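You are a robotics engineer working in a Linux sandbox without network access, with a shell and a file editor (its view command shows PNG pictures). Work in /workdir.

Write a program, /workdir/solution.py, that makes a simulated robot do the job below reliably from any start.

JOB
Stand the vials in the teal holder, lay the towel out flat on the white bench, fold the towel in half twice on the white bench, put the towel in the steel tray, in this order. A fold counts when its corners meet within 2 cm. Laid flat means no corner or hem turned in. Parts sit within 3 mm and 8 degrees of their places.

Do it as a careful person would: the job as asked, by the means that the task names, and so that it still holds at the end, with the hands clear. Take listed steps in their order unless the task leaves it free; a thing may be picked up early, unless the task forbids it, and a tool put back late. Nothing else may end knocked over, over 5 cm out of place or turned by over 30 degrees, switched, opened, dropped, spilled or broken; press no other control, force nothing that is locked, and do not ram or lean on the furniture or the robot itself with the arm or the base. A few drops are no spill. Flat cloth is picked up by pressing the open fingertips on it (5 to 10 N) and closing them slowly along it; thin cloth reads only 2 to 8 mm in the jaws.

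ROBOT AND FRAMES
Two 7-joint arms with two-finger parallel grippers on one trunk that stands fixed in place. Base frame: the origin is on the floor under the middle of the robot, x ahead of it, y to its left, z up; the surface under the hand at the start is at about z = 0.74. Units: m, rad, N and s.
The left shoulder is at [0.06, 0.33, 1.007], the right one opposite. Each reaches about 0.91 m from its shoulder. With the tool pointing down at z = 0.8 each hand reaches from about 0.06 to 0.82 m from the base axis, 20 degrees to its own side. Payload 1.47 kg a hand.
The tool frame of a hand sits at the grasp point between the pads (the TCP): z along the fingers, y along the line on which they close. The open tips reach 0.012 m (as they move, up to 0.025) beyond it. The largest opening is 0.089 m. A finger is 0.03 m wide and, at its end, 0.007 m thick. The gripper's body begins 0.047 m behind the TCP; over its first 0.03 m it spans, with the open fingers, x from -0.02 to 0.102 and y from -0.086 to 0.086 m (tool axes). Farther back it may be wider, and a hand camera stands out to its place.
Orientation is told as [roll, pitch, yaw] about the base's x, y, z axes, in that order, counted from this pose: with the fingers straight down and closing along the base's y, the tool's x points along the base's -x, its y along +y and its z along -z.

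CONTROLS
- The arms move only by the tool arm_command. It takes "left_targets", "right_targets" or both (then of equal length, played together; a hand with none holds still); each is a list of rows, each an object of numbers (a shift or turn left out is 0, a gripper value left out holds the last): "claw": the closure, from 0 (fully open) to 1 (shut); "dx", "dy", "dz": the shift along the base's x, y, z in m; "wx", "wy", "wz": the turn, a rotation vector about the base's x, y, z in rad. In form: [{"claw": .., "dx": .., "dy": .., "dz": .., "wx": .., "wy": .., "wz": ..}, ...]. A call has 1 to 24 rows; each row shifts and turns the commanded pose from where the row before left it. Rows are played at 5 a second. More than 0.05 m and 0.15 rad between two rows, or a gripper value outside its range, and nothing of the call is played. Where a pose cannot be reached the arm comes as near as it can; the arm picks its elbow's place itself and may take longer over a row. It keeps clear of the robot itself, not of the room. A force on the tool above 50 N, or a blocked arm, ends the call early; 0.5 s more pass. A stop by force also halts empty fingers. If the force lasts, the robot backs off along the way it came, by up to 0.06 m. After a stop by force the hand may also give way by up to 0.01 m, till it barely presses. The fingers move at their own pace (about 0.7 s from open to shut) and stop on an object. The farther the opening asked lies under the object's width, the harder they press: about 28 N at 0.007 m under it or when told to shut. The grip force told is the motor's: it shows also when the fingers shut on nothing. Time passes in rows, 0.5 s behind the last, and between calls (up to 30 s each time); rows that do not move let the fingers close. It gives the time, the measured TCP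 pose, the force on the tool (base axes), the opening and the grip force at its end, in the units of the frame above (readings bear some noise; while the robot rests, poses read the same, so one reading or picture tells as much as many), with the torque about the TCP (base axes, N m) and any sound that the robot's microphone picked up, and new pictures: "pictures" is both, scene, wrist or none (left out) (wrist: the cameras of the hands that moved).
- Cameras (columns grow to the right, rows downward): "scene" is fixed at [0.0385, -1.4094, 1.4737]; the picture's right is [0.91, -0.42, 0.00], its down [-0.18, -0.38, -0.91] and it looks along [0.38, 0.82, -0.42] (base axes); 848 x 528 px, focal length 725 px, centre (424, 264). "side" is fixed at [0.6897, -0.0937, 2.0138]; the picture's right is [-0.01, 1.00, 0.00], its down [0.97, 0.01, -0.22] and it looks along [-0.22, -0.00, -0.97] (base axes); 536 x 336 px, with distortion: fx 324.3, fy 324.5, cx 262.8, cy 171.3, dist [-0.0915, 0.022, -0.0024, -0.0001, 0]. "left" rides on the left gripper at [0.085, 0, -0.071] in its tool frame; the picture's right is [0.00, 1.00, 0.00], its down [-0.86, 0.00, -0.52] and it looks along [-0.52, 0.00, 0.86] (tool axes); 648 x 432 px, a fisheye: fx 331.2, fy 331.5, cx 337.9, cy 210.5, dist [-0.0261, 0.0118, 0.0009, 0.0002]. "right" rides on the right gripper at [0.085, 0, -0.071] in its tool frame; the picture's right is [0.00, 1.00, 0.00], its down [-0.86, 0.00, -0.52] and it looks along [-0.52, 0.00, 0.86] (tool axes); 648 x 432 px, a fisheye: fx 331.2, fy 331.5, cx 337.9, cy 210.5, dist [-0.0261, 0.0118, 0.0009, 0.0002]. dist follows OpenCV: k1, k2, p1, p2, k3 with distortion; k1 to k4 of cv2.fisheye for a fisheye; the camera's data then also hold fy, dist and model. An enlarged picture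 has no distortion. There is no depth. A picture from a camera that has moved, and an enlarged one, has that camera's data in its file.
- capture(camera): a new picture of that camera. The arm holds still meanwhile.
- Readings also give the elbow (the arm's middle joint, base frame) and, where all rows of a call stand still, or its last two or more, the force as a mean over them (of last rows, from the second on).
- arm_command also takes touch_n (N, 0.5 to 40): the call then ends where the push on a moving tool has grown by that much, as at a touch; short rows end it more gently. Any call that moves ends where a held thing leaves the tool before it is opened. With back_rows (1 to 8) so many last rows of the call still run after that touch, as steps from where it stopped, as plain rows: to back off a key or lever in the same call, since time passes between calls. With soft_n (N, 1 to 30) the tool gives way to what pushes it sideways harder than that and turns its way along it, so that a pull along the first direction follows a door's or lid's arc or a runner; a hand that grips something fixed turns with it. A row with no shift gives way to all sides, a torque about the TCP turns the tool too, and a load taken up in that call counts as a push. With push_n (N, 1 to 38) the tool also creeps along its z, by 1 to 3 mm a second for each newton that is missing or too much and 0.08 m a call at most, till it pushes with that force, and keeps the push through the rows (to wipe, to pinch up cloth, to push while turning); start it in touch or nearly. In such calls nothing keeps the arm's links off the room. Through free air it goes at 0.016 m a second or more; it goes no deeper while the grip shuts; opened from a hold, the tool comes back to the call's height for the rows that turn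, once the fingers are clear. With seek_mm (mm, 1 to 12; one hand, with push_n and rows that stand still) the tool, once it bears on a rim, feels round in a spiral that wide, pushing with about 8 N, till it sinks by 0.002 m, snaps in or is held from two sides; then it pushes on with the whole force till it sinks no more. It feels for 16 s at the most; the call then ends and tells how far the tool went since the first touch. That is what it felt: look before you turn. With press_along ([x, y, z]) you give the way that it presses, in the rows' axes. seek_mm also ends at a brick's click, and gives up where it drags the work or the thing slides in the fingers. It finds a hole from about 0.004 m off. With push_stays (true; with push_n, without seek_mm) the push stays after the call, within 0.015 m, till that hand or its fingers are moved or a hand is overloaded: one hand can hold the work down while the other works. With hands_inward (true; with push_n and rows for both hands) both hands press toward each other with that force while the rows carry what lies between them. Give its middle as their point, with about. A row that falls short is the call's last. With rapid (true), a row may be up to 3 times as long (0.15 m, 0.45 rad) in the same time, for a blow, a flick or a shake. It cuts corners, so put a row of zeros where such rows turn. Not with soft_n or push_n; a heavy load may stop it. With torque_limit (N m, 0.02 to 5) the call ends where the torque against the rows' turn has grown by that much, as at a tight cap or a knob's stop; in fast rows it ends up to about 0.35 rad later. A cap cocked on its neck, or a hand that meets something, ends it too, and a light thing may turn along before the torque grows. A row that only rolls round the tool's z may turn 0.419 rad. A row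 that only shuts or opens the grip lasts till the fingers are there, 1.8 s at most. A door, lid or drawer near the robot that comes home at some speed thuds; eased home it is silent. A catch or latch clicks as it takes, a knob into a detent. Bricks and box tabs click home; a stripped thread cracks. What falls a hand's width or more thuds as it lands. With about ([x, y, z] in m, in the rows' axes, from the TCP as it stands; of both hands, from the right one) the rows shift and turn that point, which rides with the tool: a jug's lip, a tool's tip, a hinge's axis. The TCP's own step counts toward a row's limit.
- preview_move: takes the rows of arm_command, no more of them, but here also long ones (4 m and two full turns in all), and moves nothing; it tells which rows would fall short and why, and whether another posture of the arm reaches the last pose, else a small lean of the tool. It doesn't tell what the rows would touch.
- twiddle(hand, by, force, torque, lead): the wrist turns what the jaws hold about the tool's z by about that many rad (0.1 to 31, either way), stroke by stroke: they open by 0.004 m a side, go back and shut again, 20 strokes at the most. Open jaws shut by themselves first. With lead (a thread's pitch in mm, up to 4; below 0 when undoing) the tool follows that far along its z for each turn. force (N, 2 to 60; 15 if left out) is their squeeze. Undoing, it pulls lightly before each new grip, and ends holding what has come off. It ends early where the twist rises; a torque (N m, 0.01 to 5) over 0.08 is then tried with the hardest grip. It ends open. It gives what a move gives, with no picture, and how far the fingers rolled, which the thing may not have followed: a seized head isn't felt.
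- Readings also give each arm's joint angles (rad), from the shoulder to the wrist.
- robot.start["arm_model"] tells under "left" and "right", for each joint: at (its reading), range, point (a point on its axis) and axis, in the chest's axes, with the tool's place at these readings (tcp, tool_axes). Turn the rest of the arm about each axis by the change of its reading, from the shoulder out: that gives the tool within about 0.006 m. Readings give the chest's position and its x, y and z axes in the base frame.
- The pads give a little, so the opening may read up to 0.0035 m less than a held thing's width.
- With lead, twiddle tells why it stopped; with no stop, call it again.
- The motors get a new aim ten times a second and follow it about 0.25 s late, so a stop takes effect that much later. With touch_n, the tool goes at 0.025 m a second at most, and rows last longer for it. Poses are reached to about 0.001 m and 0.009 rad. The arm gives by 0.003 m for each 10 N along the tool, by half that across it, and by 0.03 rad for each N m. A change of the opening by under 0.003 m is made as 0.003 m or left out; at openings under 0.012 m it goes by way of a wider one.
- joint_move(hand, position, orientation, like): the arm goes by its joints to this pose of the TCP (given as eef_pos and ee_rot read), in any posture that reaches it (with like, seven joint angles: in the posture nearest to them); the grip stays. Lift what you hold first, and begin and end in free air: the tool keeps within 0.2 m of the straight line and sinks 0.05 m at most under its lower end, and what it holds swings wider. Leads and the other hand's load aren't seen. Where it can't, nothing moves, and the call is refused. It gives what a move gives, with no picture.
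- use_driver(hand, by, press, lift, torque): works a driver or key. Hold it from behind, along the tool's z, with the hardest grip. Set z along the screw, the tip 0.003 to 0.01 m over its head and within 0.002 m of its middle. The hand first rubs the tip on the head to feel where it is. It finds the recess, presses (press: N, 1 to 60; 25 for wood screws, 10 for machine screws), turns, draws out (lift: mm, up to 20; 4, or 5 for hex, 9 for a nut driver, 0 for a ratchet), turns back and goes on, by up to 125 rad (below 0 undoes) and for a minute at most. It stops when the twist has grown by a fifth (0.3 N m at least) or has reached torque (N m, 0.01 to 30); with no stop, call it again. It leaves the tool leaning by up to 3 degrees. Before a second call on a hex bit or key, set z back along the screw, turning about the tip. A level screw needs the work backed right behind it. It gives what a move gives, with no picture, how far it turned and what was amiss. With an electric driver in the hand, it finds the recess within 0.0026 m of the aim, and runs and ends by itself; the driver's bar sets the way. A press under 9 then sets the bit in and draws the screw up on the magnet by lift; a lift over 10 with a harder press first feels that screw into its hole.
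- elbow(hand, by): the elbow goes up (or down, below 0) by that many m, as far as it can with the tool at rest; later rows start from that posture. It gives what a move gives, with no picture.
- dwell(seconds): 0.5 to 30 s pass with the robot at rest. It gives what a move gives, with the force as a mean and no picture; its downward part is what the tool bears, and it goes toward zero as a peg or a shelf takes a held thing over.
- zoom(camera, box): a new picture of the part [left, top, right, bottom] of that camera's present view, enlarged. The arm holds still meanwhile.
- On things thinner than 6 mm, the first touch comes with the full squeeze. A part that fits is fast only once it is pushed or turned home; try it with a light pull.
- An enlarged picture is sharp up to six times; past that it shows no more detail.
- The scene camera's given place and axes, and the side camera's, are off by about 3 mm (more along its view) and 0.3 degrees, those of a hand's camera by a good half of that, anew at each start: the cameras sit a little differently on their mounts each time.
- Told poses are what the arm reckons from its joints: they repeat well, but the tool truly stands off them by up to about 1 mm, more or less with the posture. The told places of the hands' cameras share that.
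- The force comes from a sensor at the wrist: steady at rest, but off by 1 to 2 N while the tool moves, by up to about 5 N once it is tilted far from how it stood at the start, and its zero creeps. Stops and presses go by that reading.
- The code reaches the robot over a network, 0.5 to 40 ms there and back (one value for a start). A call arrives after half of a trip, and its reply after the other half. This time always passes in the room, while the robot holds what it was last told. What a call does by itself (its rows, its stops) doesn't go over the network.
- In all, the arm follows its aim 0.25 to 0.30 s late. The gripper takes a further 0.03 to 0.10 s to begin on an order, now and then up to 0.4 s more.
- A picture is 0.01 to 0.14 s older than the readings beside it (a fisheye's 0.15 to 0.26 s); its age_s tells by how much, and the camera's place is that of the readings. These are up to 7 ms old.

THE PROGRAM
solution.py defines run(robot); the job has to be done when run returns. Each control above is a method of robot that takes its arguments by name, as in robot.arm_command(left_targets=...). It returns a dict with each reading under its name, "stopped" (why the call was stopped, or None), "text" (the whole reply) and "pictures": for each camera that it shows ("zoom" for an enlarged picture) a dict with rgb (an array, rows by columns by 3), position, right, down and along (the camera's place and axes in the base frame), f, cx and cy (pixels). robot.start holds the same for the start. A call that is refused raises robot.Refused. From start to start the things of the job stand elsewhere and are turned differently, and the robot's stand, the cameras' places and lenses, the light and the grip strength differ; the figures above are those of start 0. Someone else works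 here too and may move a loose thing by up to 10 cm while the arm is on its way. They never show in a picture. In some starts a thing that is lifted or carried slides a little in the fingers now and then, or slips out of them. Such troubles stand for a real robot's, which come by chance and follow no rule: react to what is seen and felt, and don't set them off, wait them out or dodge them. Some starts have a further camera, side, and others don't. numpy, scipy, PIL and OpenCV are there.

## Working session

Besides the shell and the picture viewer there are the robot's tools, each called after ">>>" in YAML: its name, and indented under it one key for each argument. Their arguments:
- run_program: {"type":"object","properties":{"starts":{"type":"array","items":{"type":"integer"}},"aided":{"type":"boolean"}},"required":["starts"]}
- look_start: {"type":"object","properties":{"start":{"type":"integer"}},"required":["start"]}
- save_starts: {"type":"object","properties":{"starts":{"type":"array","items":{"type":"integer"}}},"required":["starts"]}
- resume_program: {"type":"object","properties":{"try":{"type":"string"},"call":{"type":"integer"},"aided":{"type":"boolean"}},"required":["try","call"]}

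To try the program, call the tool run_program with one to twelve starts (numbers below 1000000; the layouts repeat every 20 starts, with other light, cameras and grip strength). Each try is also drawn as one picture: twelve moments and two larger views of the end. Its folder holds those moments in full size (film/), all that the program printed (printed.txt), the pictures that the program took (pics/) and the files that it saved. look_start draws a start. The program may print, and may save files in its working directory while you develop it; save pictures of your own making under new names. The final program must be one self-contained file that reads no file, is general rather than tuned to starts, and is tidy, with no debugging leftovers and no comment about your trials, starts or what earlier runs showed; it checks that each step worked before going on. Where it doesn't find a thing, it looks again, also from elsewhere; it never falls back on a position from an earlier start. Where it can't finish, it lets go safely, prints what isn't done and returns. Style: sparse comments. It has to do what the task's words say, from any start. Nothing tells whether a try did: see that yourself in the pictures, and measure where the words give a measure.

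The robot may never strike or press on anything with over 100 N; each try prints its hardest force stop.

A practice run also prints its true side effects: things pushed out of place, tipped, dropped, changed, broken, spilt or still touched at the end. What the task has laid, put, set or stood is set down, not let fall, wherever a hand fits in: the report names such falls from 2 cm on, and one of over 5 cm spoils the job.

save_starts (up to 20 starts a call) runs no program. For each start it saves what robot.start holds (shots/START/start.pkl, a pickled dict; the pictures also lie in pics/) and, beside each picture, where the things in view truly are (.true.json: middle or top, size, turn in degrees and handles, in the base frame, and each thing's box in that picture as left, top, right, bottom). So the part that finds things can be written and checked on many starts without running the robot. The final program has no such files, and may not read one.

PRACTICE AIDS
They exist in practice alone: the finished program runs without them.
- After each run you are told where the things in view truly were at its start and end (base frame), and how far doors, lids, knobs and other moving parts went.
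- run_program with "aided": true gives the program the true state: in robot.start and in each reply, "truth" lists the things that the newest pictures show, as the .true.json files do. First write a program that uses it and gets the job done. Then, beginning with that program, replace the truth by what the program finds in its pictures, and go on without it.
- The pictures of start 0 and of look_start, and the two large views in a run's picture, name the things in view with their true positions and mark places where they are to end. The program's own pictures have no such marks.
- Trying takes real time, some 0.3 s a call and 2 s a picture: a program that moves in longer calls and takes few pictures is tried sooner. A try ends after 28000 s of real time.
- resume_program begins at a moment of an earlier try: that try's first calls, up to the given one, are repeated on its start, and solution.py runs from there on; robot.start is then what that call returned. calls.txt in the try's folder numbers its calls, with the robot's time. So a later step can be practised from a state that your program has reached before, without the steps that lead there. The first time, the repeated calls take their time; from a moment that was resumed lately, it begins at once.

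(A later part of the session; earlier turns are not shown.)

```bash
cd /workdir && ls && wc -l src/*.py && cat src/f_towel.py
```

```text
dev
pics
runs
shots
solution.py
src
start0
view
  280 src/a_core.py
   92 src/b_view.py
  202 src/c_find.py
  170 src/e_job.py
  427 src/f_towel.py
 1171 total


# width: the jaws' opening; bite: from the edge that they close across to the inner finger; tilt: lowers the outer
# finger to the bench; inset: from the outline to the middle of the fingers; least: the thinnest good hold
Pinch = namedtuple("Pinch", "width bite tilt inset press least")
TIP = Pinch(0.04, 0.0, 0.0, 0.016, 6.5, 0.0009)
TUFT = Pinch(0.038, 0.0, 0.0, 0.05, 6.5, 0.0009)
HEM = Pinch(0.036, 0.032, 0.02, 0.013, 8.0, 0.0009)
RIDGE = Pinch(0.04, 0.0, 0.0, 0.013, 8.0, 0.0009)
DOUBLE_RIDGE = Pinch(0.046, 0.0, 0.0, 0.016, 10.0, 0.0009)
CREASE = Pinch(0.034, 0.021, 0.14, 0.016, 7.0, 0.003)
EASE = 0.005
Grip = namedtuple("Grip", "point out outer pinch")
Grip.__doc__ = "The jaws close along out, near a point of the outline that faces outer."


def between_fingers(grip):
    pinch = grip.pinch
    return grip.point - pinch.inset * grip.outer + (pinch.width / 2 - pinch.bite if pinch.bite else 0) * grip.out


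def deeper(grip):
    return grip._replace(point=grip.point - 0.005 * (grip.outer + bool(grip.pinch.bite) * grip.out))


def line_grips(ends, out, pinch):
    """Grips for the two ends of a line, given by hand."""
    axis = unit(ends["left"] - ends["right"])
    out = across(axis) * np.sign(across(axis) @ out)
    return {hand: Grip(ends[hand], out, SIDE[hand] * axis, pinch) for hand in HANDS}


def corner_grip(corner, pinch):
    return Grip(corner.p, across(corner.out), corner.out, pinch)


def by_hand(pair, key=lambda p: p[1]):
    return dict(zip(HANDS, sorted(pair, key=key, reverse=True)))


class Hold:
    """Poses for two hands that hold the towel between them and turn it till they stand on an axis."""

    def __init__(self, arms, axis):
        left, right = (arms.tips(hand)[:2] for hand in HANDS)
        self.middle, self.apart, self.heading = (left + right) / 2, norm(left - right), heading(left - right)
        self.turn = wrap(heading(axis) - self.heading)
        self.yaws = {hand: arms.aim[hand].yaw for hand in HANDS}

    def poses(self, xy, z, share=1.0, lean=UPRIGHT):
        poses = {}
        for hand in HANDS:
            point = at(xy + SIDE[hand] * self.apart / 2 * along(self.heading + share * self.turn), z)
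            yaw = within_wrist(hand, point, self.yaws[hand] + share * self.turn)
            poses[hand] = tips_at(point, yaw, lean_to_reach(hand, point, lean))
        return poses

    def trailing(self, tail, way, z, lean):
        """Lays half a towel's length down along a way so that it ends at tail; every layer is dragged all the while."""
        knots = ((-0.035, HANGING + 0.012), (-0.028, HANGING), (0.015, HANGING - 0.012), (0.07, HANGING - 0.042),
                 (0.13, 0.06), (HANGING - 0.012, 0.016), (HANGING, 0.009))
        return [self.poses(tail + shift * way, z + height, lean=-lean * way * (1 - height / knots[0][1]))
                for shift, height in knots]


class Fingers:
    """Pinches cloth up and lets it go."""

    def __init__(self, arms):
        self.arms = arms

    def holding(self):
        return [hand for hand in HANDS if TIP.least < self.arms.width(hand) < 0.0125]

    def choose_yaws(self, grips, axis):
        """Yaws that keep the cameras out of the other hand's way and the wrists in range, also once on the axis."""
        points = np.array([grip.point for grip in grips.values()])
        turn = wrap(heading(axis) - heading(points[0] - points[1])) if len(points) == 2 else 0.0

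        def cost(yaws):
            total, bodies = 0.0, []
            for (hand, grip), yaw in zip(grips.items(), yaws):
                later = points.mean(0) + turned(grip.point - points.mean(0), turn)
                total += abs(yaw - self.arms.aim[hand].yaw) + 20 * (abs(wrist_turn(hand, grip.point, yaw) - np.pi) > 2.8)
                total += 10 * (abs(wrist_turn(hand, later, yaw + turn) - np.pi) > 2.6)
                bodies.append(between_fingers(grip) - np.linspace(0, 0.06, 4)[:, None] * along(yaw))
            if len(bodies) == 2:
                total += 1000 * max(0.0, 0.115 - np.linalg.norm(bodies[0][:, None] - bodies[1], axis=2).min())
            return total

        options = [[yaw_for(hand, grip.point, s * grip.outer) for s in (1, -1)] for hand, grip in grips.items()]
        return dict(zip(grips, min(itertools.product(*options), key=cost)))

    @staticmethod
    def over(hand, grip, yaw, height):
        point = between_fingers(grip)
        outward = grip.outer * np.sign(grip.outer @ along(azimuth(hand, point)))
        for angle in np.arange(0.0, 0.4, 0.02):
            lean = angle * outward - grip.pinch.tilt * grip.out
            if stretch(hand, tips_at(at(point, BENCH_Z), yaw, lean)) < STRETCH_LIMIT:
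                break
        return tips_over(point, height, yaw, lean, grip.pinch.width)

    def refined(self, hand, grip):
        view = self.arms.look(hand)
        if grip.pinch in (TIP, TUFT):
            point = find_tip(view, grip.point, grip.outer)
        elif grip.pinch.bite:
            point = find_corner(view, grip.point, grip.out, grip.outer)
        else:
            point = find_middle(view, grip.point, grip.outer)
        print('take', hand, grip.point, point, round(self.arms.aim[hand].yaw, 2), self.arms.aim[hand].lean)
        return None if point is None else grip._replace(point=point)

    def close(self, grips):
        """Presses the open fingertips on the cloth and closes them slowly along it."""
        arms = self.arms
        for _ in range(4):
            excess = {hand: arms.force(hand)[2] - grip.pinch.press for hand, grip in grips.items()}
            if max(map(abs, excess.values())) < 1.5:
                break
            arms.go({hand: arms.shifted(hand, excess[hand] * 0.0005 * UP) for hand in grips})
        for share in (0.62, 0.32, 0.0, 0.0):
            if arms.go({hand: arms.shifted(hand, width=share * grip.pinch.width) for hand, grip in grips.items()}) and not share:
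                break
            # pressed on any farther, a ridge of two layers twists and falls over
            eased = [hand for hand, grip in grips.items() if grip.pinch is DOUBLE_RIDGE and share > 0.5]
            if eased:
                arms.go({hand: arms.aim[hand]._replace(p=self.floor(hand) + EASE * UP) for hand in eased})
                peek(self, 'eased')

    def floor(self, hand):
        """Where the hand would be with its fingertips on the bench."""
        return at(self.arms.aim[hand].p, BENCH_Z + (self.arms.position(hand) - self.arms.tips(hand))[2])

    def lift(self, hands, height):
        self.arms.sync(hands)
        self.arms.go({hand: self.arms.aim[hand]._replace(p=self.floor(hand) + height * UP) for hand in hands}, step=0.01)

    def take(self, grips, axis=LEFTWARD):
        """Pinches the towel after a close look and lifts it a little; a hand with a poor hold tries again."""
        arms, hands = self.arms, list(grips)
        yaws = self.choose_yaws(grips, axis)

        def descend(*heights):
            return arms.go({hand: [self.over(hand, grip, yaws[hand], h) for h in heights] for hand, grip in grips.items()})

        arms.roll(yaws)
        if not descend(0.14, 0.085, 0.085):
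            return False
        grips = {hand: self.refined(hand, grip) for hand, grip in grips.items()}
        arms.sync(hands)
        if not all(grips.values()) or not descend(0.05, 0.02, 0.009, 0.004, -0.0007):
            return False
        for last in (False, False, True):
            self.close(grips)
            self.lift(hands, 0.035)
            peek(self, 'lifted'); print('widths', [arms.width(h) for h in hands])
            grips = {hand: deeper(grip) for hand, grip in grips.items() if arms.width(hand) < grip.pinch.least}
            if self.holding() == hands and (last or not grips):
                return True
            self.lift(hands, 0.008)
            if last or not grips or not descend(0.008, 0.008, 0.004, -0.0007):
                break
        self.let_go(hands, 0.03)
        return False

    def draw_taut(self, hold, xy, z, apart):
        hold.apart = max(hold.apart, apart)
        self.arms.go(hold.poses(xy, z), step=0.003, touch_n=2.5)
        hold.apart = norm(self.arms.tips("left") - self.arms.tips("right")) - 0.001
        print('apart', hold.apart, self.arms.force('left'), self.arms.force('right'), self.arms.width('left'), self.arms.width('right'))
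        peek(self, 'hang')
        return len(self.holding()) == 2

    def carry(self, steps, step):
        """Plays poses for both hands; tells whether both still hold the towel at the last of them."""
        for _ in range(3):
            if self.arms.go({hand: [poses[hand] for poses in steps] for hand in HANDS}, step) or len(self.holding()) < 2:
                break
            offsets = [norm(poses["left"].p - self.arms.position("left")) for poses in steps]
            steps = steps[min(np.argmin(offsets) + 1, len(steps) - 1):]
        return len(self.holding()) == 2 and all(norm(steps[-1][hand].p - self.arms.position(hand)) < 0.015 for hand in HANDS)

    def let_go(self, hands, width):
        arms = self.arms
        peek(self, 'release')
        arms.go({hand: [arms.shifted(hand, width=width)] + [arms.shifted(hand, z * UP) for z in (0.0, 0.008, 0.02, 0.11)]
                 for hand in hands})


class Towel:
    """Spreads the towel, folds it twice and lays it in the tray; begins anew if a step spoils it."""

    def __init__(self, arms, bench):
        self.arms, self.bench, self.fingers = arms, bench, Fingers(arms)
        self.clutter = find_clutter(bench.views)
        self.cloth = find_towel(bench.views)
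        self.shunned = []
        self.held_hem = AHEAD
        self.steps_done = 0

    def run(self):
        self.look()
        for attempt in range(4):
            if attempt:
                self.steps_done = 0
                self.shake_out()
            for step in (self.spread, self.fold_once, self.fold_again, self.stow):
                print('==', step.__name__)
                if not step() or (not attempt and VARIANT == self.steps_done):
                    break
                self.steps_done += 1
            else:
                return
            if ONCE: break
        raise Failed("the towel did not come to lie as it should")

    def look(self, near=None, z=CLOTH_Z):
        if near is None:
            near = self.cloth.box.centre if self.cloth else np.array([0.5, 0.0])
        for shift in (0.0, 0.0, 0.25, -0.25):
            poses = {}
            for hand in HANDS:
                side = SIDE[hand] * LEFTWARD
                offset = np.array([max(near[0], 0.36), np.clip(near[1] + shift, -0.3, 0.3)]) + 0.15 * side - shoulder(hand)[:2]
                p = at(shoulder(hand)[:2] + min(norm(offset), 0.56) * unit(offset), LOOK_Z)
                poses[hand] = Pose(p, yaw_for(hand, p, side), UPRIGHT, 0.016)
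            self.arms.park(poses)
            views = [self.arms.look(hand) for hand in HANDS]
            self.bench.note_holder(views)
            self.cloth = c = find_towel(views, z)
            if c: print('cloth share %.3f whole %d ragged %.3f' % (c.share, c.whole, c.ragged), 'sides', c.sides.round(3), 'missing', c.missing.round(3), 'quad', c.quad.round(3).tolist())
            note(self)
            if self.cloth and self.cloth.whole:
                return
            if self.cloth:
                near = self.cloth.box.centre
        if not self.cloth:
            raise Failed("the towel is nowhere to be seen")

    def clearance(self):
        """For each point of the plan, half the side of the largest free square round it."""
        blocked = self.clutter.copy()
        for box in filter(None, (self.bench.tray, self.bench.holder, self.bench.rack)):
            blocked |= box.gap(PLAN) < 0
        return cv2.distanceTransform(np.uint8(~blocked), cv2.DIST_C, 3) * CELL

    def free_spot(self):
        score = 4 * np.minimum(self.clearance() - TOWEL / 2, 0.045) - np.linalg.norm(PLAN - [0.5, 0.0], axis=2)
        return PLAN.reshape(-1, 2)[score.argmax()]

    def gap(self, xy):
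        """How far a point is from the rims of the tray, the holder and the rack."""
        return min(abs(box.gap(xy)) for box in filter(None, (self.bench.tray, self.bench.holder, self.bench.rack)))

    def free_corners(self):
        """The outline's corners that fingers can get down to."""
        return [c for c in self.cloth.corners() if self.gap(c.p - 0.02 * c.out) > 0.03]

    def spread(self):
        vain = 0
        for _ in range(CYCLES):
            share, corners = self.cloth.share, self.choose_corners()
            if corners and vain < 2:
                self.hang_and_lay(corners)
                vain = vain + 1 if self.cloth.share < min(share + 0.1, 0.8) else 0
            else:
                self.shake_out()
                vain = 0
            if self.lies_flat(0.945, 0.0105) or share > 0.9 and self.lies_flat(0.93, 0.014):
                return True
        return False

    def lies_flat(self, share, missing):
        return self.cloth.misfit(TOWEL, TOWEL) < 0.025 and self.cloth.missing.max() < missing and self.cloth.share > share

    def is_hem(self, a, b):
        v = Box(a.p, unit(b.p - a.p), None).local(self.cloth.outline)[:, 1]
        return 0.7 < norm(a.p - b.p) / TOWEL < 1.05 and min(v.max(), -v.min()) < 0.025

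    def choose_corners(self):
        """Two points of the outline that are likely to be corners of the towel, best the ends of one hem."""
        def merit(pair):
            a, b = pair.values()
            blunt = sum(max(0.0, c.angle - 1.7) for c in (a, b))
            shunned = sum(nearest(self.shunned, c.p, 0.05) is not None for c in (a, b))
            far = sum(max(0.0, norm(c.p - shoulder(hand)[:2]) - 0.71) for hand, c in pair.items())
            abreast = abs(unit(a.p - b.p)[1])
            return 1.5 * self.is_hem(a, b) + 6 * min(norm(a.p - b.p), 0.34) - 2 * blunt - 0.3 * shunned - 15 * far + abreast

        print('corners', [(c.p.round(3).tolist(), round(c.angle, 2)) for c in self.cloth.corners()])
        pairs = [by_hand(pair, lambda c: c.p[1]) for pair in itertools.combinations(self.free_corners(), 2)
                 if norm(pair[0].p - pair[1].p) > 0.2]
        return max(pairs, key=merit, default=None)

    def hang_and_lay(self, corners):
        """Hangs the towel between the hands, draws it taut and trails it out on the bench."""
        arms, fingers, spot = self.arms, self.fingers, self.free_spot()
        ends, hem = {hand: c.p for hand, c in corners.items()}, self.is_hem(*corners.values())
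        print('spot', spot, 'pair', ends, hem); print('NOTE', 'hem' if hem else 'diag')
        inward = self.cloth.outline.mean(0) - ends["left"]
        grips = {hand: grip if hem and 1.3 < corners[hand].angle < 1.85 else corner_grip(corners[hand], TIP)
                 for hand, grip in line_grips(ends, -inward, HEM).items()}
        self.shunned = list(ends.values())
        if not fingers.take(grips):
            return self.look()
        hold = Hold(arms, LEFTWARD)
        way = AHEAD * np.sign(inward @ across(ends["left"] - ends["right"])) if hem else AHEAD
        top, start = BENCH_Z + TOWEL + 0.005, spot - (TOWEL / 2 + 0.03) * way
        up = [hold.poses(hold.middle, BENCH_Z + 0.06, 0.0), hold.poses((hold.middle + spot) / 2, BENCH_Z + 0.24, 0.5),
              hold.poses(spot - 0.05 * AHEAD, top)]
        if fingers.carry(up, 0.035) and fingers.draw_taut(hold, spot - 0.05 * AHEAD, top, TOWEL - 0.022 if hem else 0.43):
            end = spot + (TOWEL / 2 - 0.02) * way if hold.apart < TOWEL else self.room_for(spot + 0.13 * way, hold.apart)
            knots = ((0.0, top - BENCH_Z), (0.4, 0.2), (0.8, 0.05), (0.93, 0.018), (1.0, 0.006))
            if fingers.carry([hold.poses(start + t * (end - start), BENCH_Z + height) for t, height in knots], 0.03):
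                self.shunned = [arms.tips(hand)[:2] for hand in HANDS]
                self.held_hem = way
                fingers.let_go(HANDS, 0.045)
        self.put_down()
        self.look(spot)

    def room_for(self, middle, apart):
        """Shifts a place for both hands sideways till each has room."""
        room = self.clearance()
        shifts = np.linspace(-0.1, 0.1, 21)[:, None] * LEFTWARD
        gaps = np.minimum(*(on_plan(room, middle + shifts + s * apart / 2 * LEFTWARD) for s in (1, -1)))
        return middle + shifts[np.argmax(np.minimum(gaps, 0.08) - 0.1 * abs(shifts[:, 1]))]

    def shake_out(self):
        """Lifts the towel by a tuft of its top layer, so that it falls open and shows other corners."""
        def cost(choice):
            hand, corner = choice
            return abs(corner.angle - np.pi / 2) + 3 * abs(norm(corner.p - shoulder(hand)[:2]) - 0.58)

        print('NOTE shake')
        choices = [(min(HANDS, key=lambda hand: norm(c.p - shoulder(hand)[:2])), c) for c in self.free_corners()]
        if not choices:
            raise Failed("the towel offers no hold")
        hand, corner = min(choices, key=cost)
        self.bench.stand_aside(OTHER[hand])
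        self.fingers.take({hand: corner_grip(corner, TUFT)})
        self.put_down()
        self.look()

    def put_down(self):
        """If a hand still holds the towel, trails it across the free spot and lets go."""
        arms, spot = self.arms, self.free_spot()
        if not self.fingers.holding():
            return
        hand = self.fingers.holding()[-1]
        arms.go({OTHER[hand]: arms.shifted(OTHER[hand], width=0.04)})
        self.bench.stand_aside(OTHER[hand])
        way, first = unit([1.0, SIDE[hand]]), arms.tips(hand)
        points = [at(first + 0.3 * (at(spot, 0) - first), BENCH_Z + 0.4)]
        points += [at(spot + shift * way, BENCH_Z + height) for shift, height in ((-0.05, 0.52), (-0.2, 0.48), (0.16, 0.06), (0.21, 0.012))]
        for point in points:
            arms.go({hand: tips_at(point, within_wrist(hand, point, arms.aim[hand].yaw), lean_to_reach(hand, point))}, 0.035)
        self.cloth, self.shunned = None, [arms.tips(hand)[:2]]
        self.fingers.let_go([hand], 0.045)

    def pinch_up(self, size, grips, axis=LEFTWARD):
        """Takes the towel by these grips while it is a rectangle of about that size."""
        for _ in range(4):
            if self.cloth.misfit(*size) > 0.035:
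                break
            if self.fingers.take(grips(), axis):
                return True
            self.look()
        return False

    def fold(self, size, pinch, spot, axis, way, wrinkled):
        """Lifts the towel by its middle line, so that the halves hang together, turns that line to an axis and lays it down."""
        def middle(a, b):
            return (a + b) / 2 + 0.45 * max(0.0, TOWEL - norm(a - b)) * wrinkled

        def grips():
            return line_grips({hand: middle(*self.cloth.edge(SIDE[hand] * LEFTWARD)) for hand in HANDS}, AHEAD, pinch)

        if not self.pinch_up(size, grips, axis):
            return False
        hold, top = Hold(self.arms, axis), BENCH_Z + HANGING + 0.03
        up = [hold.poses(hold.middle + t * (spot - hold.middle), top, t) for t in np.linspace(0, 1, 7)]
        if self.fingers.carry(up, 0.02) and self.fingers.draw_taut(hold, spot, top, size[1] - 2 * pinch.inset):
            if self.fingers.carry(hold.trailing(spot - TOWEL / 4 * way, way, BENCH_Z, 0.45), 0.015):
                self.fingers.let_go(HANDS, 0.018)
        self.put_down()
        self.look(spot)
        peek(self, 'lying')
        return self.cloth.misfit(size[0] / 2, size[1]) < FOLD_SLACK

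    def fold_once(self):
        """A hem that was held keeps a curl and would tuck under if it led, so it is made to trail."""
        spot = self.free_spot()
        side = 1.0 if spot[1] > -0.02 else -1.0
        way = side * across(self.held_hem)
        spot = spot + np.clip(0.02 * side + 0.025 * way[1] - spot[1], -0.07, 0.07) * LEFTWARD
        return self.fold((TOWEL, TOWEL), RIDGE, spot, side * AHEAD, way, self.held_hem)

    def fold_again(self):
        return self.fold((TOWEL, TOWEL / 2), DOUBLE_RIDGE, self.free_spot(), LEFTWARD, -AHEAD, np.zeros(2))

    def stow(self):
        """Carries the towel by the ends of its last crease and trails it into the tray."""
        arms, bench, fingers = self.arms, self.bench, self.fingers
        size, top = (TOWEL / 2, TOWEL / 2), TRAY_RIM_Z + HANGING + 0.035
        if not self.pinch_up(size, lambda: line_grips(by_hand(self.cloth.edge(-AHEAD)), -AHEAD, CREASE)):
            return False
        hold = Hold(arms, LEFTWARD)
        steps = [hold.poses(hold.middle + 0.02 * AHEAD, BENCH_Z + 0.09, 0.0), hold.poses(hold.middle + 0.08 * AHEAD, top, 0.0)]
        for _ in range(3):
            tray = bench.tray
            ahead = along(wrap(heading(tray.axis), np.pi / 2))
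            hold = Hold(arms, across(ahead))
            if not fingers.carry(steps + [hold.poses((hold.middle + tray.centre) / 2, top, 0.5), hold.poses(tray.centre, top)], 0.025):
                break
            peek(self, 'hang')
            print('tray seen', bench.note_holder([arms.look("right")]), tray.centre, bench.tray.centre)
            steps = []
            if norm(bench.tray.centre - tray.centre) < 0.012:
                if fingers.carry(hold.trailing(tray.centre + (TOWEL / 4 - 0.008) * ahead, -ahead, TRAY_FLOOR_Z, 0.25), 0.015):
                    fingers.let_go(HANDS, 0.018)
                break
        self.put_down()
        self.look(bench.tray.centre, TRAY_FLOOR_Z + 0.004)
        peek(self, 'lying')
        return self.cloth.misfit(*size) < FOLD_SLACK and bench.tray.gap(self.cloth.quad).max() < 0
```

```bash
cd /workdir && cat src/a_core.py src/e_job.py
```

```text
"""Stands the vials in the holder, then spreads the towel, folds it twice and lays it in the tray."""
import itertools
from collections import namedtuple

import cv2
import numpy as np
from scipy.spatial.transform import Rotation

HANDS = ("left", "right")
SIDE = {"left": 1.0, "right": -1.0}
OTHER = {"left": "right", "right": "left"}
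FINGERS_DOWN = np.diag([-1.0, 1.0, -1.0])
UP = np.array([0.0, 0.0, 1.0])
AHEAD, LEFTWARD = np.eye(2)
UPRIGHT = np.zeros(2)
FULL_OPEN = 0.089
GIVE = 0.0003
STRETCH_LIMIT = 0.632

BENCH_Z = 0.74
CLOTH_Z = BENCH_Z + 0.002
TRAVEL_Z = BENCH_Z + 0.12
LOOK_Z = BENCH_Z + 0.40
VIAL_LENGTH = 0.06
CAP_RADIUS = 0.007
CAP_TOP_Z = BENCH_Z + 0.064
CAP_GRIP = 0.018
HOLDER_TOP_Z = BENCH_Z + 0.023
HOLDER_HALF = np.array([0.066, 0.018])
HOLE_RADIUS = 0.0066
RACK_HALF = np.array([0.076, 0.018])
HOLDER_TO_TRAY = 0.143
TRAY_HALF = 0.125
TRAY_FLOOR_Z = BENCH_Z + 0.004
TRAY_RIM_Z = BENCH_Z + 0.04
TOWEL = 0.358
HANGING = TOWEL / 2 - 0.015
FOLD_SLACK = 0.011

# lean: the way the fingers point from straight down, as a level vector whose length is the angle
Pose = namedtuple("Pose", "p yaw lean width", defaults=(UPRIGHT, None))


class Failed(Exception):
    pass


class Box(namedtuple("Box", "centre axis half")):
    """A level rectangle."""

    def local(self, xy):
        return (xy - self.centre) @ np.array([self.axis, across(self.axis)]).T

    def point(self, u, v):
        return self.centre + u * self.axis + v * across(self.axis)

    def gap(self, xy):
        return (abs(self.local(xy)) - self.half).max(-1)

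    def corners(self):
        return np.array([self.point(u * self.half[0], v * self.half[1]) for u, v in ((1, 1), (-1, 1), (-1, -1), (1, -1))])


def norm(v):
    return float(np.linalg.norm(v))


def unit(v):
    return np.asarray(v, float) / max(norm(v), 1e-9)


def heading(v):
    return float(np.arctan2(v[1], v[0]))


def along(angle):
    return np.array([np.cos(angle), np.sin(angle)])


def across(v):
    return np.array([-v[1], v[0]])


def turned(v, angle):
    return np.cos(angle) * v + np.sin(angle) * across(v)


def wrap(angle, period=2 * np.pi):
    return (angle + period / 2) % period - period / 2


def at(xy, z):
    return np.array([xy[0], xy[1], z], float)


def leaning(lean):
    return Rotation.from_rotvec([lean[1], -lean[0], 0.0]).as_matrix()


def tool_axes(yaw, lean):
    return leaning(lean) @ Rotation.from_rotvec(yaw * UP).as_matrix() @ FINGERS_DOWN


def tip_reach(width):
    """How far the fingertips stand beyond the TCP; the fingers swing on 55 mm links."""
    return np.sqrt(0.055 ** 2 - (width / 2 - 0.009) ** 2) - 0.03


def tips_at(point, yaw, lean=UPRIGHT, width=0.0):
    return Pose(point - tip_reach(width) * tool_axes(yaw, lean)[:, 2], yaw, lean, width)


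def tips_over(xy, height, yaw, lean, width):
    """A pose in which the lowest edge of the fingertips is that high over the bench."""
    drop = abs(tool_axes(yaw, lean)[2, :2]) @ [0.01, width / 2 + 0.004]
    return tips_at(at(xy, BENCH_Z + height + drop), yaw, lean, width)


def shoulder(hand):
    return np.array([0.06, 0.33 * SIDE[hand], 1.007])


def azimuth(hand, p):
    return heading(p[:2] - shoulder(hand)[:2])


def wrist_turn(hand, p, yaw):
    """The last joint's angle from its stop; it is free from about 0.1 to 6.2 rad."""
    return SIDE[hand] * (yaw - azimuth(hand, p))


def within_wrist(hand, p, yaw, margin=0.3):
    return azimuth(hand, p) + SIDE[hand] * np.clip(wrist_turn(hand, p, yaw), margin, 2 * np.pi - margin)


def yaw_for(hand, p, camera_side):
    """The yaw within the wrist's range that puts the hand's camera on that side."""
    return azimuth(hand, p) + SIDE[hand] * (wrist_turn(hand, p, heading(-camera_side)) % (2 * np.pi))


def stretch(hand, pose):
    """The distance from shoulder to wrist that a pose needs."""
    down = tool_axes(pose.yaw, pose.lean)[:, 2]
    flange = pose.p - 0.247 * down - shoulder(hand)
    axial = flange @ down
    return float(np.hypot(axial, norm(flange - axial * down) - 0.076))


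def lean_to_reach(hand, tips, wanted=UPRIGHT):
    """A wanted lean, with as much outward lean added as the fingertips need to get to a point."""
    for angle in np.arange(0.0, 1.15, 0.02):
        lean = wanted + angle * along(azimuth(hand, tips))
        if stretch(hand, tips_at(tips, 0.0, lean)) < STRETCH_LIMIT:
            break
    return lean


class Arms:
    """Moves both hands through absolute poses and keeps the latest readings."""

    def __init__(self, robot):
        self.robot = robot
        self.state = robot.start
        self.aim = {hand: self.measured(hand) for hand in HANDS}

    def position(self, hand):
        return np.array(self.state[hand + "_eef_pos"], float)

    def axes(self, hand):
        return Rotation.from_euler("xyz", self.state[hand + "_ee_rot"]).as_matrix() @ FINGERS_DOWN

    def tips(self, hand):
        return self.position(hand) + tip_reach(self.width(hand)) * self.axes(hand)[:, 2]

    def force(self, hand):
        return np.array(self.state[hand + "_force"], float)

    def width(self, hand):
        return self.state[hand + "_grip_width"]

    def joints(self, hand):
        return self.state[hand + "_joint angles"]

    def measured(self, hand):
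        p, axes = self.position(hand), self.axes(hand)
        lean = unit(axes[:2, 2]) * np.arccos(np.clip(-axes[2, 2], -1, 1))
        yaw = heading(-leaning(lean).T @ axes[:, 0])
        wrist = azimuth(hand, p) + SIDE[hand] * (self.joints(hand)[6] + np.pi)
        return Pose(p - GIVE * self.force(hand)[2] * UP, wrist + wrap(yaw - wrist), lean)

    def rows(self, paths, step):
        """Cuts paths of equally many poses into rows that the hands play together."""
        rows = {hand: [] for hand in paths}
        last = {hand: self.aim[hand] for hand in paths}
        for goals in zip(*paths.values()):
            legs = [(last[hand], goal) for hand, goal in zip(paths, goals)]
            turn = 0.145 if any(norm(b.p - a.p) + norm(a.lean) + norm(b.lean) for a, b in legs) else 0.41
            need = max(max(norm(b.p - a.p) / step, (abs(b.yaw - a.yaw) + norm(b.lean - a.lean)) / turn) for a, b in legs)
            count = max(1, int(np.ceil(need - 1e-6)))
            for hand, (a, b) in zip(paths, legs):
                axes = [tool_axes(a.yaw + t * (b.yaw - a.yaw), a.lean + t * (b.lean - a.lean))
                        for t in np.linspace(0, 1, count + 1)]
                for old, new in zip(axes, axes[1:]):
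                    values = np.r_[(b.p - a.p) / count, Rotation.from_matrix(new @ old.T).as_rotvec()]
                    rows[hand].append(dict(zip(("dx", "dy", "dz", "wx", "wy", "wz"), map(float, values))))
                if b.width is not None:
                    rows[hand][-count]["claw"] = float(np.clip(1 - b.width / FULL_OPEN, 0, 1))
                last[hand] = b
        return rows

    def go(self, paths, step=0.045, **options):
        """Plays a pose or a list of poses for each hand; tells whether they were played to the end."""
        paths = {hand: [path] if isinstance(path, Pose) else path for hand, path in paths.items()}
        rows = self.rows(paths, step)
        for i in range(0, len(next(iter(rows.values()))), 24):
            targets = {hand + "_targets": r[i:i + 24] for hand, r in rows.items()}
            self.state = self.robot.arm_command(**targets, **options)
            cut = bool(self.state["stopped"]) or "out of reach" in self.state["text"]
            if cut:
                break
        for hand, path in paths.items():
            lost = cut or "push_n" in options or norm(path[-1].p - self.position(hand)) > 0.012
            self.aim[hand] = self.measured(hand) if lost else path[-1]._replace(width=None)
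        return not cut

    def shifted(self, hand, by=(0, 0, 0), width=None):
        return self.aim[hand]._replace(p=self.aim[hand].p + by, width=width)

    def swing(self, hand, pose):
        """Goes by the joints, to a plain posture; the shoulder joints drift against each other otherwise."""
        joints = self.joints(hand)
        like = [-SIDE[hand] * azimuth(hand, pose.p), 0.0, 0.0, joints[3], 0.0, joints[5],
                wrist_turn(hand, pose.p, pose.yaw) - np.pi]
        angles = Rotation.from_matrix(tool_axes(pose.yaw, pose.lean) @ FINGERS_DOWN).as_euler("xyz")
        try:
            self.state = self.robot.joint_move(hand=hand, position=pose.p.tolist(), orientation=angles.tolist(),
                                               like=[float(q) for q in like])
        except self.robot.Refused:
            return
        self.aim[hand] = self.measured(hand)

    def rise(self, z, hands=HANDS):
        low = [hand for hand in hands if self.aim[hand].p[2] < z - 0.01]
        if low:
            self.go({hand: self.shifted(hand, (z - self.aim[hand].p[2]) * UP) for hand in low})

    def roll(self, yaws):
        """Makes the larger part of a long turn on the spot, where the wrist is quickest."""
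        paths = {}
        for hand, yaw in yaws.items():
            aim = self.aim[hand]._replace(lean=UPRIGHT)
            yaw = within_wrist(hand, aim.p, yaw, 0.7)
            if abs(yaw - aim.yaw) > 1.2:
                paths[hand] = [aim, aim._replace(yaw=yaw)]
        if paths:
            self.go(paths)

    def park(self, poses):
        """Takes empty hands up to poses high over the bench and well apart."""
        self.rise(TRAVEL_Z, list(poses))
        far = {hand: pose for hand, pose in poses.items() if abs(pose.yaw - self.aim[hand].yaw) > 2.0}
        if far:
            self.go({hand: pose._replace(lean=UPRIGHT, yaw=self.aim[hand].yaw + azimuth(hand, pose.p) - azimuth(hand, self.aim[hand].p))
                     if hand in far else pose for hand, pose in poses.items()})
            self.roll({hand: pose.yaw for hand, pose in far.items()})
        self.go({hand: [pose, pose] for hand, pose in poses.items()})
        for hand, pose in poses.items():
            if abs(self.joints(hand)[2]) > 0.9 or norm(self.aim[hand].p - pose.p) > 0.02:
                self.swing(hand, pose)

    def sync(self, hands=HANDS):
        """Reckons the next move from where the hands are, not from where they were sent."""
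        for hand in hands:
            self.aim[hand] = self.measured(hand)

    def look(self, camera):
        return View(self.robot.capture(camera=camera)["pictures"][camera])

    def zoom(self, camera, box):
        return View(self.robot.zoom(camera=camera, box=[int(v) for v in box])["pictures"]["zoom"])


class Bench:
    """What the hands' cameras have seen of the workplace."""

    LOOKOUTS = ((0.30, 0.22), (0.48, 0.16), (0.42, 0.45))

    def __init__(self, arms):
        self.arms = arms
        self.views = []
        self.holder = self.tray = self.rack = None

    @staticmethod
    def lookout(hand, xy):
        p = at(xy, LOOK_Z)
        yaw = SIDE[hand] * max(0.0, SIDE[hand] * azimuth(hand, p) + 0.3)
        return Pose(p, yaw, -0.15 * along(yaw), 0.016)

    def surveys(self):
        """Yields both hands' views from one lookout after another."""
        for x, y in self.LOOKOUTS:
            self.arms.park({hand: self.lookout(hand, (x, SIDE[hand] * y)) for hand in HANDS})
            self.views = [self.arms.look(hand) for hand in HANDS]
            self.note_holder(self.views)
            yield self.views

    def stand_aside(self, hand):
        self.arms.park({hand: self.lookout(hand, (0.38, SIDE[hand] * 0.62))})

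    def note_holder(self, views):
        found = {view: find_holder(view) for view in views}
        views = [view for view in views if found[view]]
        if views:
            view = steepest(views, found[views[0]].centre)
            self.holder, self.tray = found[view], find_tray(view, found[view], self.tray)
        return bool(views)


class Vials:
    """Takes the vials to the holder one by one."""

    OPEN = 0.036

    def __init__(self, arms, bench):
        self.arms, self.bench = arms, bench
        self.total = 0

    def run(self):
        for _ in range(7):
            loose, holes, housed = self.take_stock()
            print('stock', loose, holes, housed)
            if not loose:
                if housed < max(self.total, 1):
                    raise Failed("a vial is nowhere to be seen")
                return
            if not holes:
                raise Failed("the holder has no free hole")
            loose.sort(key=lambda cap: norm(cap - self.bench.holder.centre))
            holes.sort(key=lambda hole: -norm(hole - loose[0]))
            hand = min(HANDS, key=lambda h: max(norm(p - shoulder(h)[:2]) for p in loose + holes))
            self.bench.stand_aside(OTHER[hand])
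            for i, (cap, hole) in enumerate(zip(loose, holes)):
                foot_z = self.clear_height(cap, hole, loose[i + 1:] + self.housed)
                if not (self.pick(hand, cap, foot_z) and self.place(hand, hole, foot_z)):
                    break
        raise Failed("the vials would not all go into the holder")

    def take_stock(self):
        """The vials outside the holder, its free holes, and how many vials stand in it."""
        bench = self.bench
        for views in bench.surveys():
            if bench.holder is None:
                continue
            seen = sorted(((norm(cap - view.origin[:2]), cap) for view in views for cap in find_caps(view)), key=lambda s: s[0])
            caps = []
            for _, cap in seen:
                if nearest(caps, cap, 0.03) is None:
                    caps.append(cap)
            loose = [cap for cap in caps if bench.holder.gap(cap) > -0.005]
            holes = find_holes(steepest(views, bench.holder.centre), bench.holder.centre)
            if bench.rack is None and loose:
                axis = box_round(loose).axis if len(loose) > 1 else along(np.pi / 2)
                bench.rack = Box(np.mean(loose, 0), axis, RACK_HALF)
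            self.total = max(self.total, len(caps))
            if bool(loose) == bool(holes):
                break
        if bench.holder is None:
            raise Failed("the teal holder is nowhere to be seen")
        self.housed = [cap for cap in caps if bench.holder.gap(cap) <= -0.005]
        return loose, holes, len(caps) - len(loose)

    def clear_height(self, start, end, caps):
        """How high the vial's foot has to travel to pass over what is on the way."""
        way = Box((start + end) / 2, unit(end - start), np.array([norm(end - start) / 2, 0.03]))
        cells = grid(*way, 0.005)
        towel = any(view.sample(view.green, cells, TRAY_RIM_Z).mean() > 0.003 for view in self.bench.views)
        return CAP_TOP_Z + 0.03 if towel or any(way.gap(cap) < 0 for cap in caps) else TRAY_RIM_Z + 0.012

    def pick(self, hand, cap, foot_z):
        arms = self.arms
        side = self.bench.rack.axis * np.sign(self.bench.rack.axis @ (cap - shoulder(hand)[:2]))
        yaw = yaw_for(hand, cap, side)
        for lean in np.arange(0.0, 0.6, 0.05)[:, None] * side:
            hover = tips_at(at(cap, CAP_TOP_Z + 0.05), yaw, lean, self.OPEN)
            if stretch(hand, hover) < STRETCH_LIMIT:
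                break
        arms.go({hand: [hover._replace(p=hover.p - at(0.04 * side, -0.03)), hover, hover]})
        cap = nearest(find_caps(arms.look(hand)), cap, 0.02)
        print('cap', cap, lean)
        if cap is None:
            return False
        heights = (CAP_TOP_Z + 0.015, CAP_TOP_Z - CAP_GRIP)
        down = [tips_at(at(cap + 0.01 * lean, z), yaw, lean, 2 * CAP_RADIUS)._replace(width=self.OPEN) for z in heights]
        arms.sync([hand])
        arms.go({hand: down}, step=0.02)
        arms.go({hand: arms.shifted(hand, width=0.0)})
        self.foot = arms.axes(hand).T @ (at(cap, CAP_TOP_Z - VIAL_LENGTH) - arms.position(hand)) * [1, 0, 1]
        self.home = cap
        if self.holding(hand):
            arms.go({hand: arms.shifted(hand, (foot_z - CAP_TOP_Z + VIAL_LENGTH) * UP)}, step=0.012)
        if not self.holding(hand):
            arms.go({hand: arms.shifted(hand, width=self.OPEN)})
            return False
        return True

    def holding(self, hand):
        return 0.008 < self.arms.width(hand) < 0.018

    def place(self, hand, hole, foot_z):
        arms, holder = self.arms, self.bench.holder
        held = arms.aim[hand]
        yaw = min((yaw_for(hand, hole, s * holder.axis) for s in (1, -1)), key=lambda y: abs(y - held.yaw))
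        lean = norm(held.lean) * along(heading(held.lean) + yaw - held.yaw)

        def foot_at(xy, z):
            return Pose(at(xy, z) - tool_axes(yaw, lean) @ self.foot, yaw, lean)

        past = 0.02
        for _ in range(4):
            hover = foot_at(hole + past * along(yaw), foot_z)
            arms.rise(hover.p[2], [hand])
            arms.go({hand: [hover, hover]}, step=0.035)
            if not self.holding(hand):
                return False
            found = nearest(find_holes(arms.look(hand), hole, 0.13), hole)
            print('hole', found)
            if found is not None and past > 0 and norm(found - hole) < 0.015:
                return self.insert(hand, foot_at(found, CAP_TOP_Z - VIAL_LENGTH))
            hole, past = (hole, -0.08) if found is None else (found, 0.02)
            foot_z = CAP_TOP_Z + 0.015
        raise Failed('moved')

    def insert(self, hand, seat):
        arms = self.arms

        def above(height):
            return seat._replace(p=seat.p + height * UP)

        arms.sync([hand])
        arms.go({hand: [above(arms.aim[hand].p[2] - seat.p[2]), above(0.03), above(0.03)]}, step=0.02)
        arms.sync([hand])
        for _ in range(3):
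            arms.go({hand: [above(min(0.027, arms.aim[hand].p[2] - seat.p[2])), above(0.001)]}, step=0.003, touch_n=5.0)
            print('short', arms.position(hand) - seat.p)
            if arms.position(hand)[2] - seat.p[2] < 0.008:
                break
        else:
            arms.go({hand: [arms.aim[hand]] * 2}, push_n=6.0, seek_mm=5.0, press_along=[0, 0, -1])
        arms.go({hand: [arms.shifted(hand, width=self.OPEN), arms.shifted(hand, 0.06 * UP)]}, step=0.02)
        return True
```

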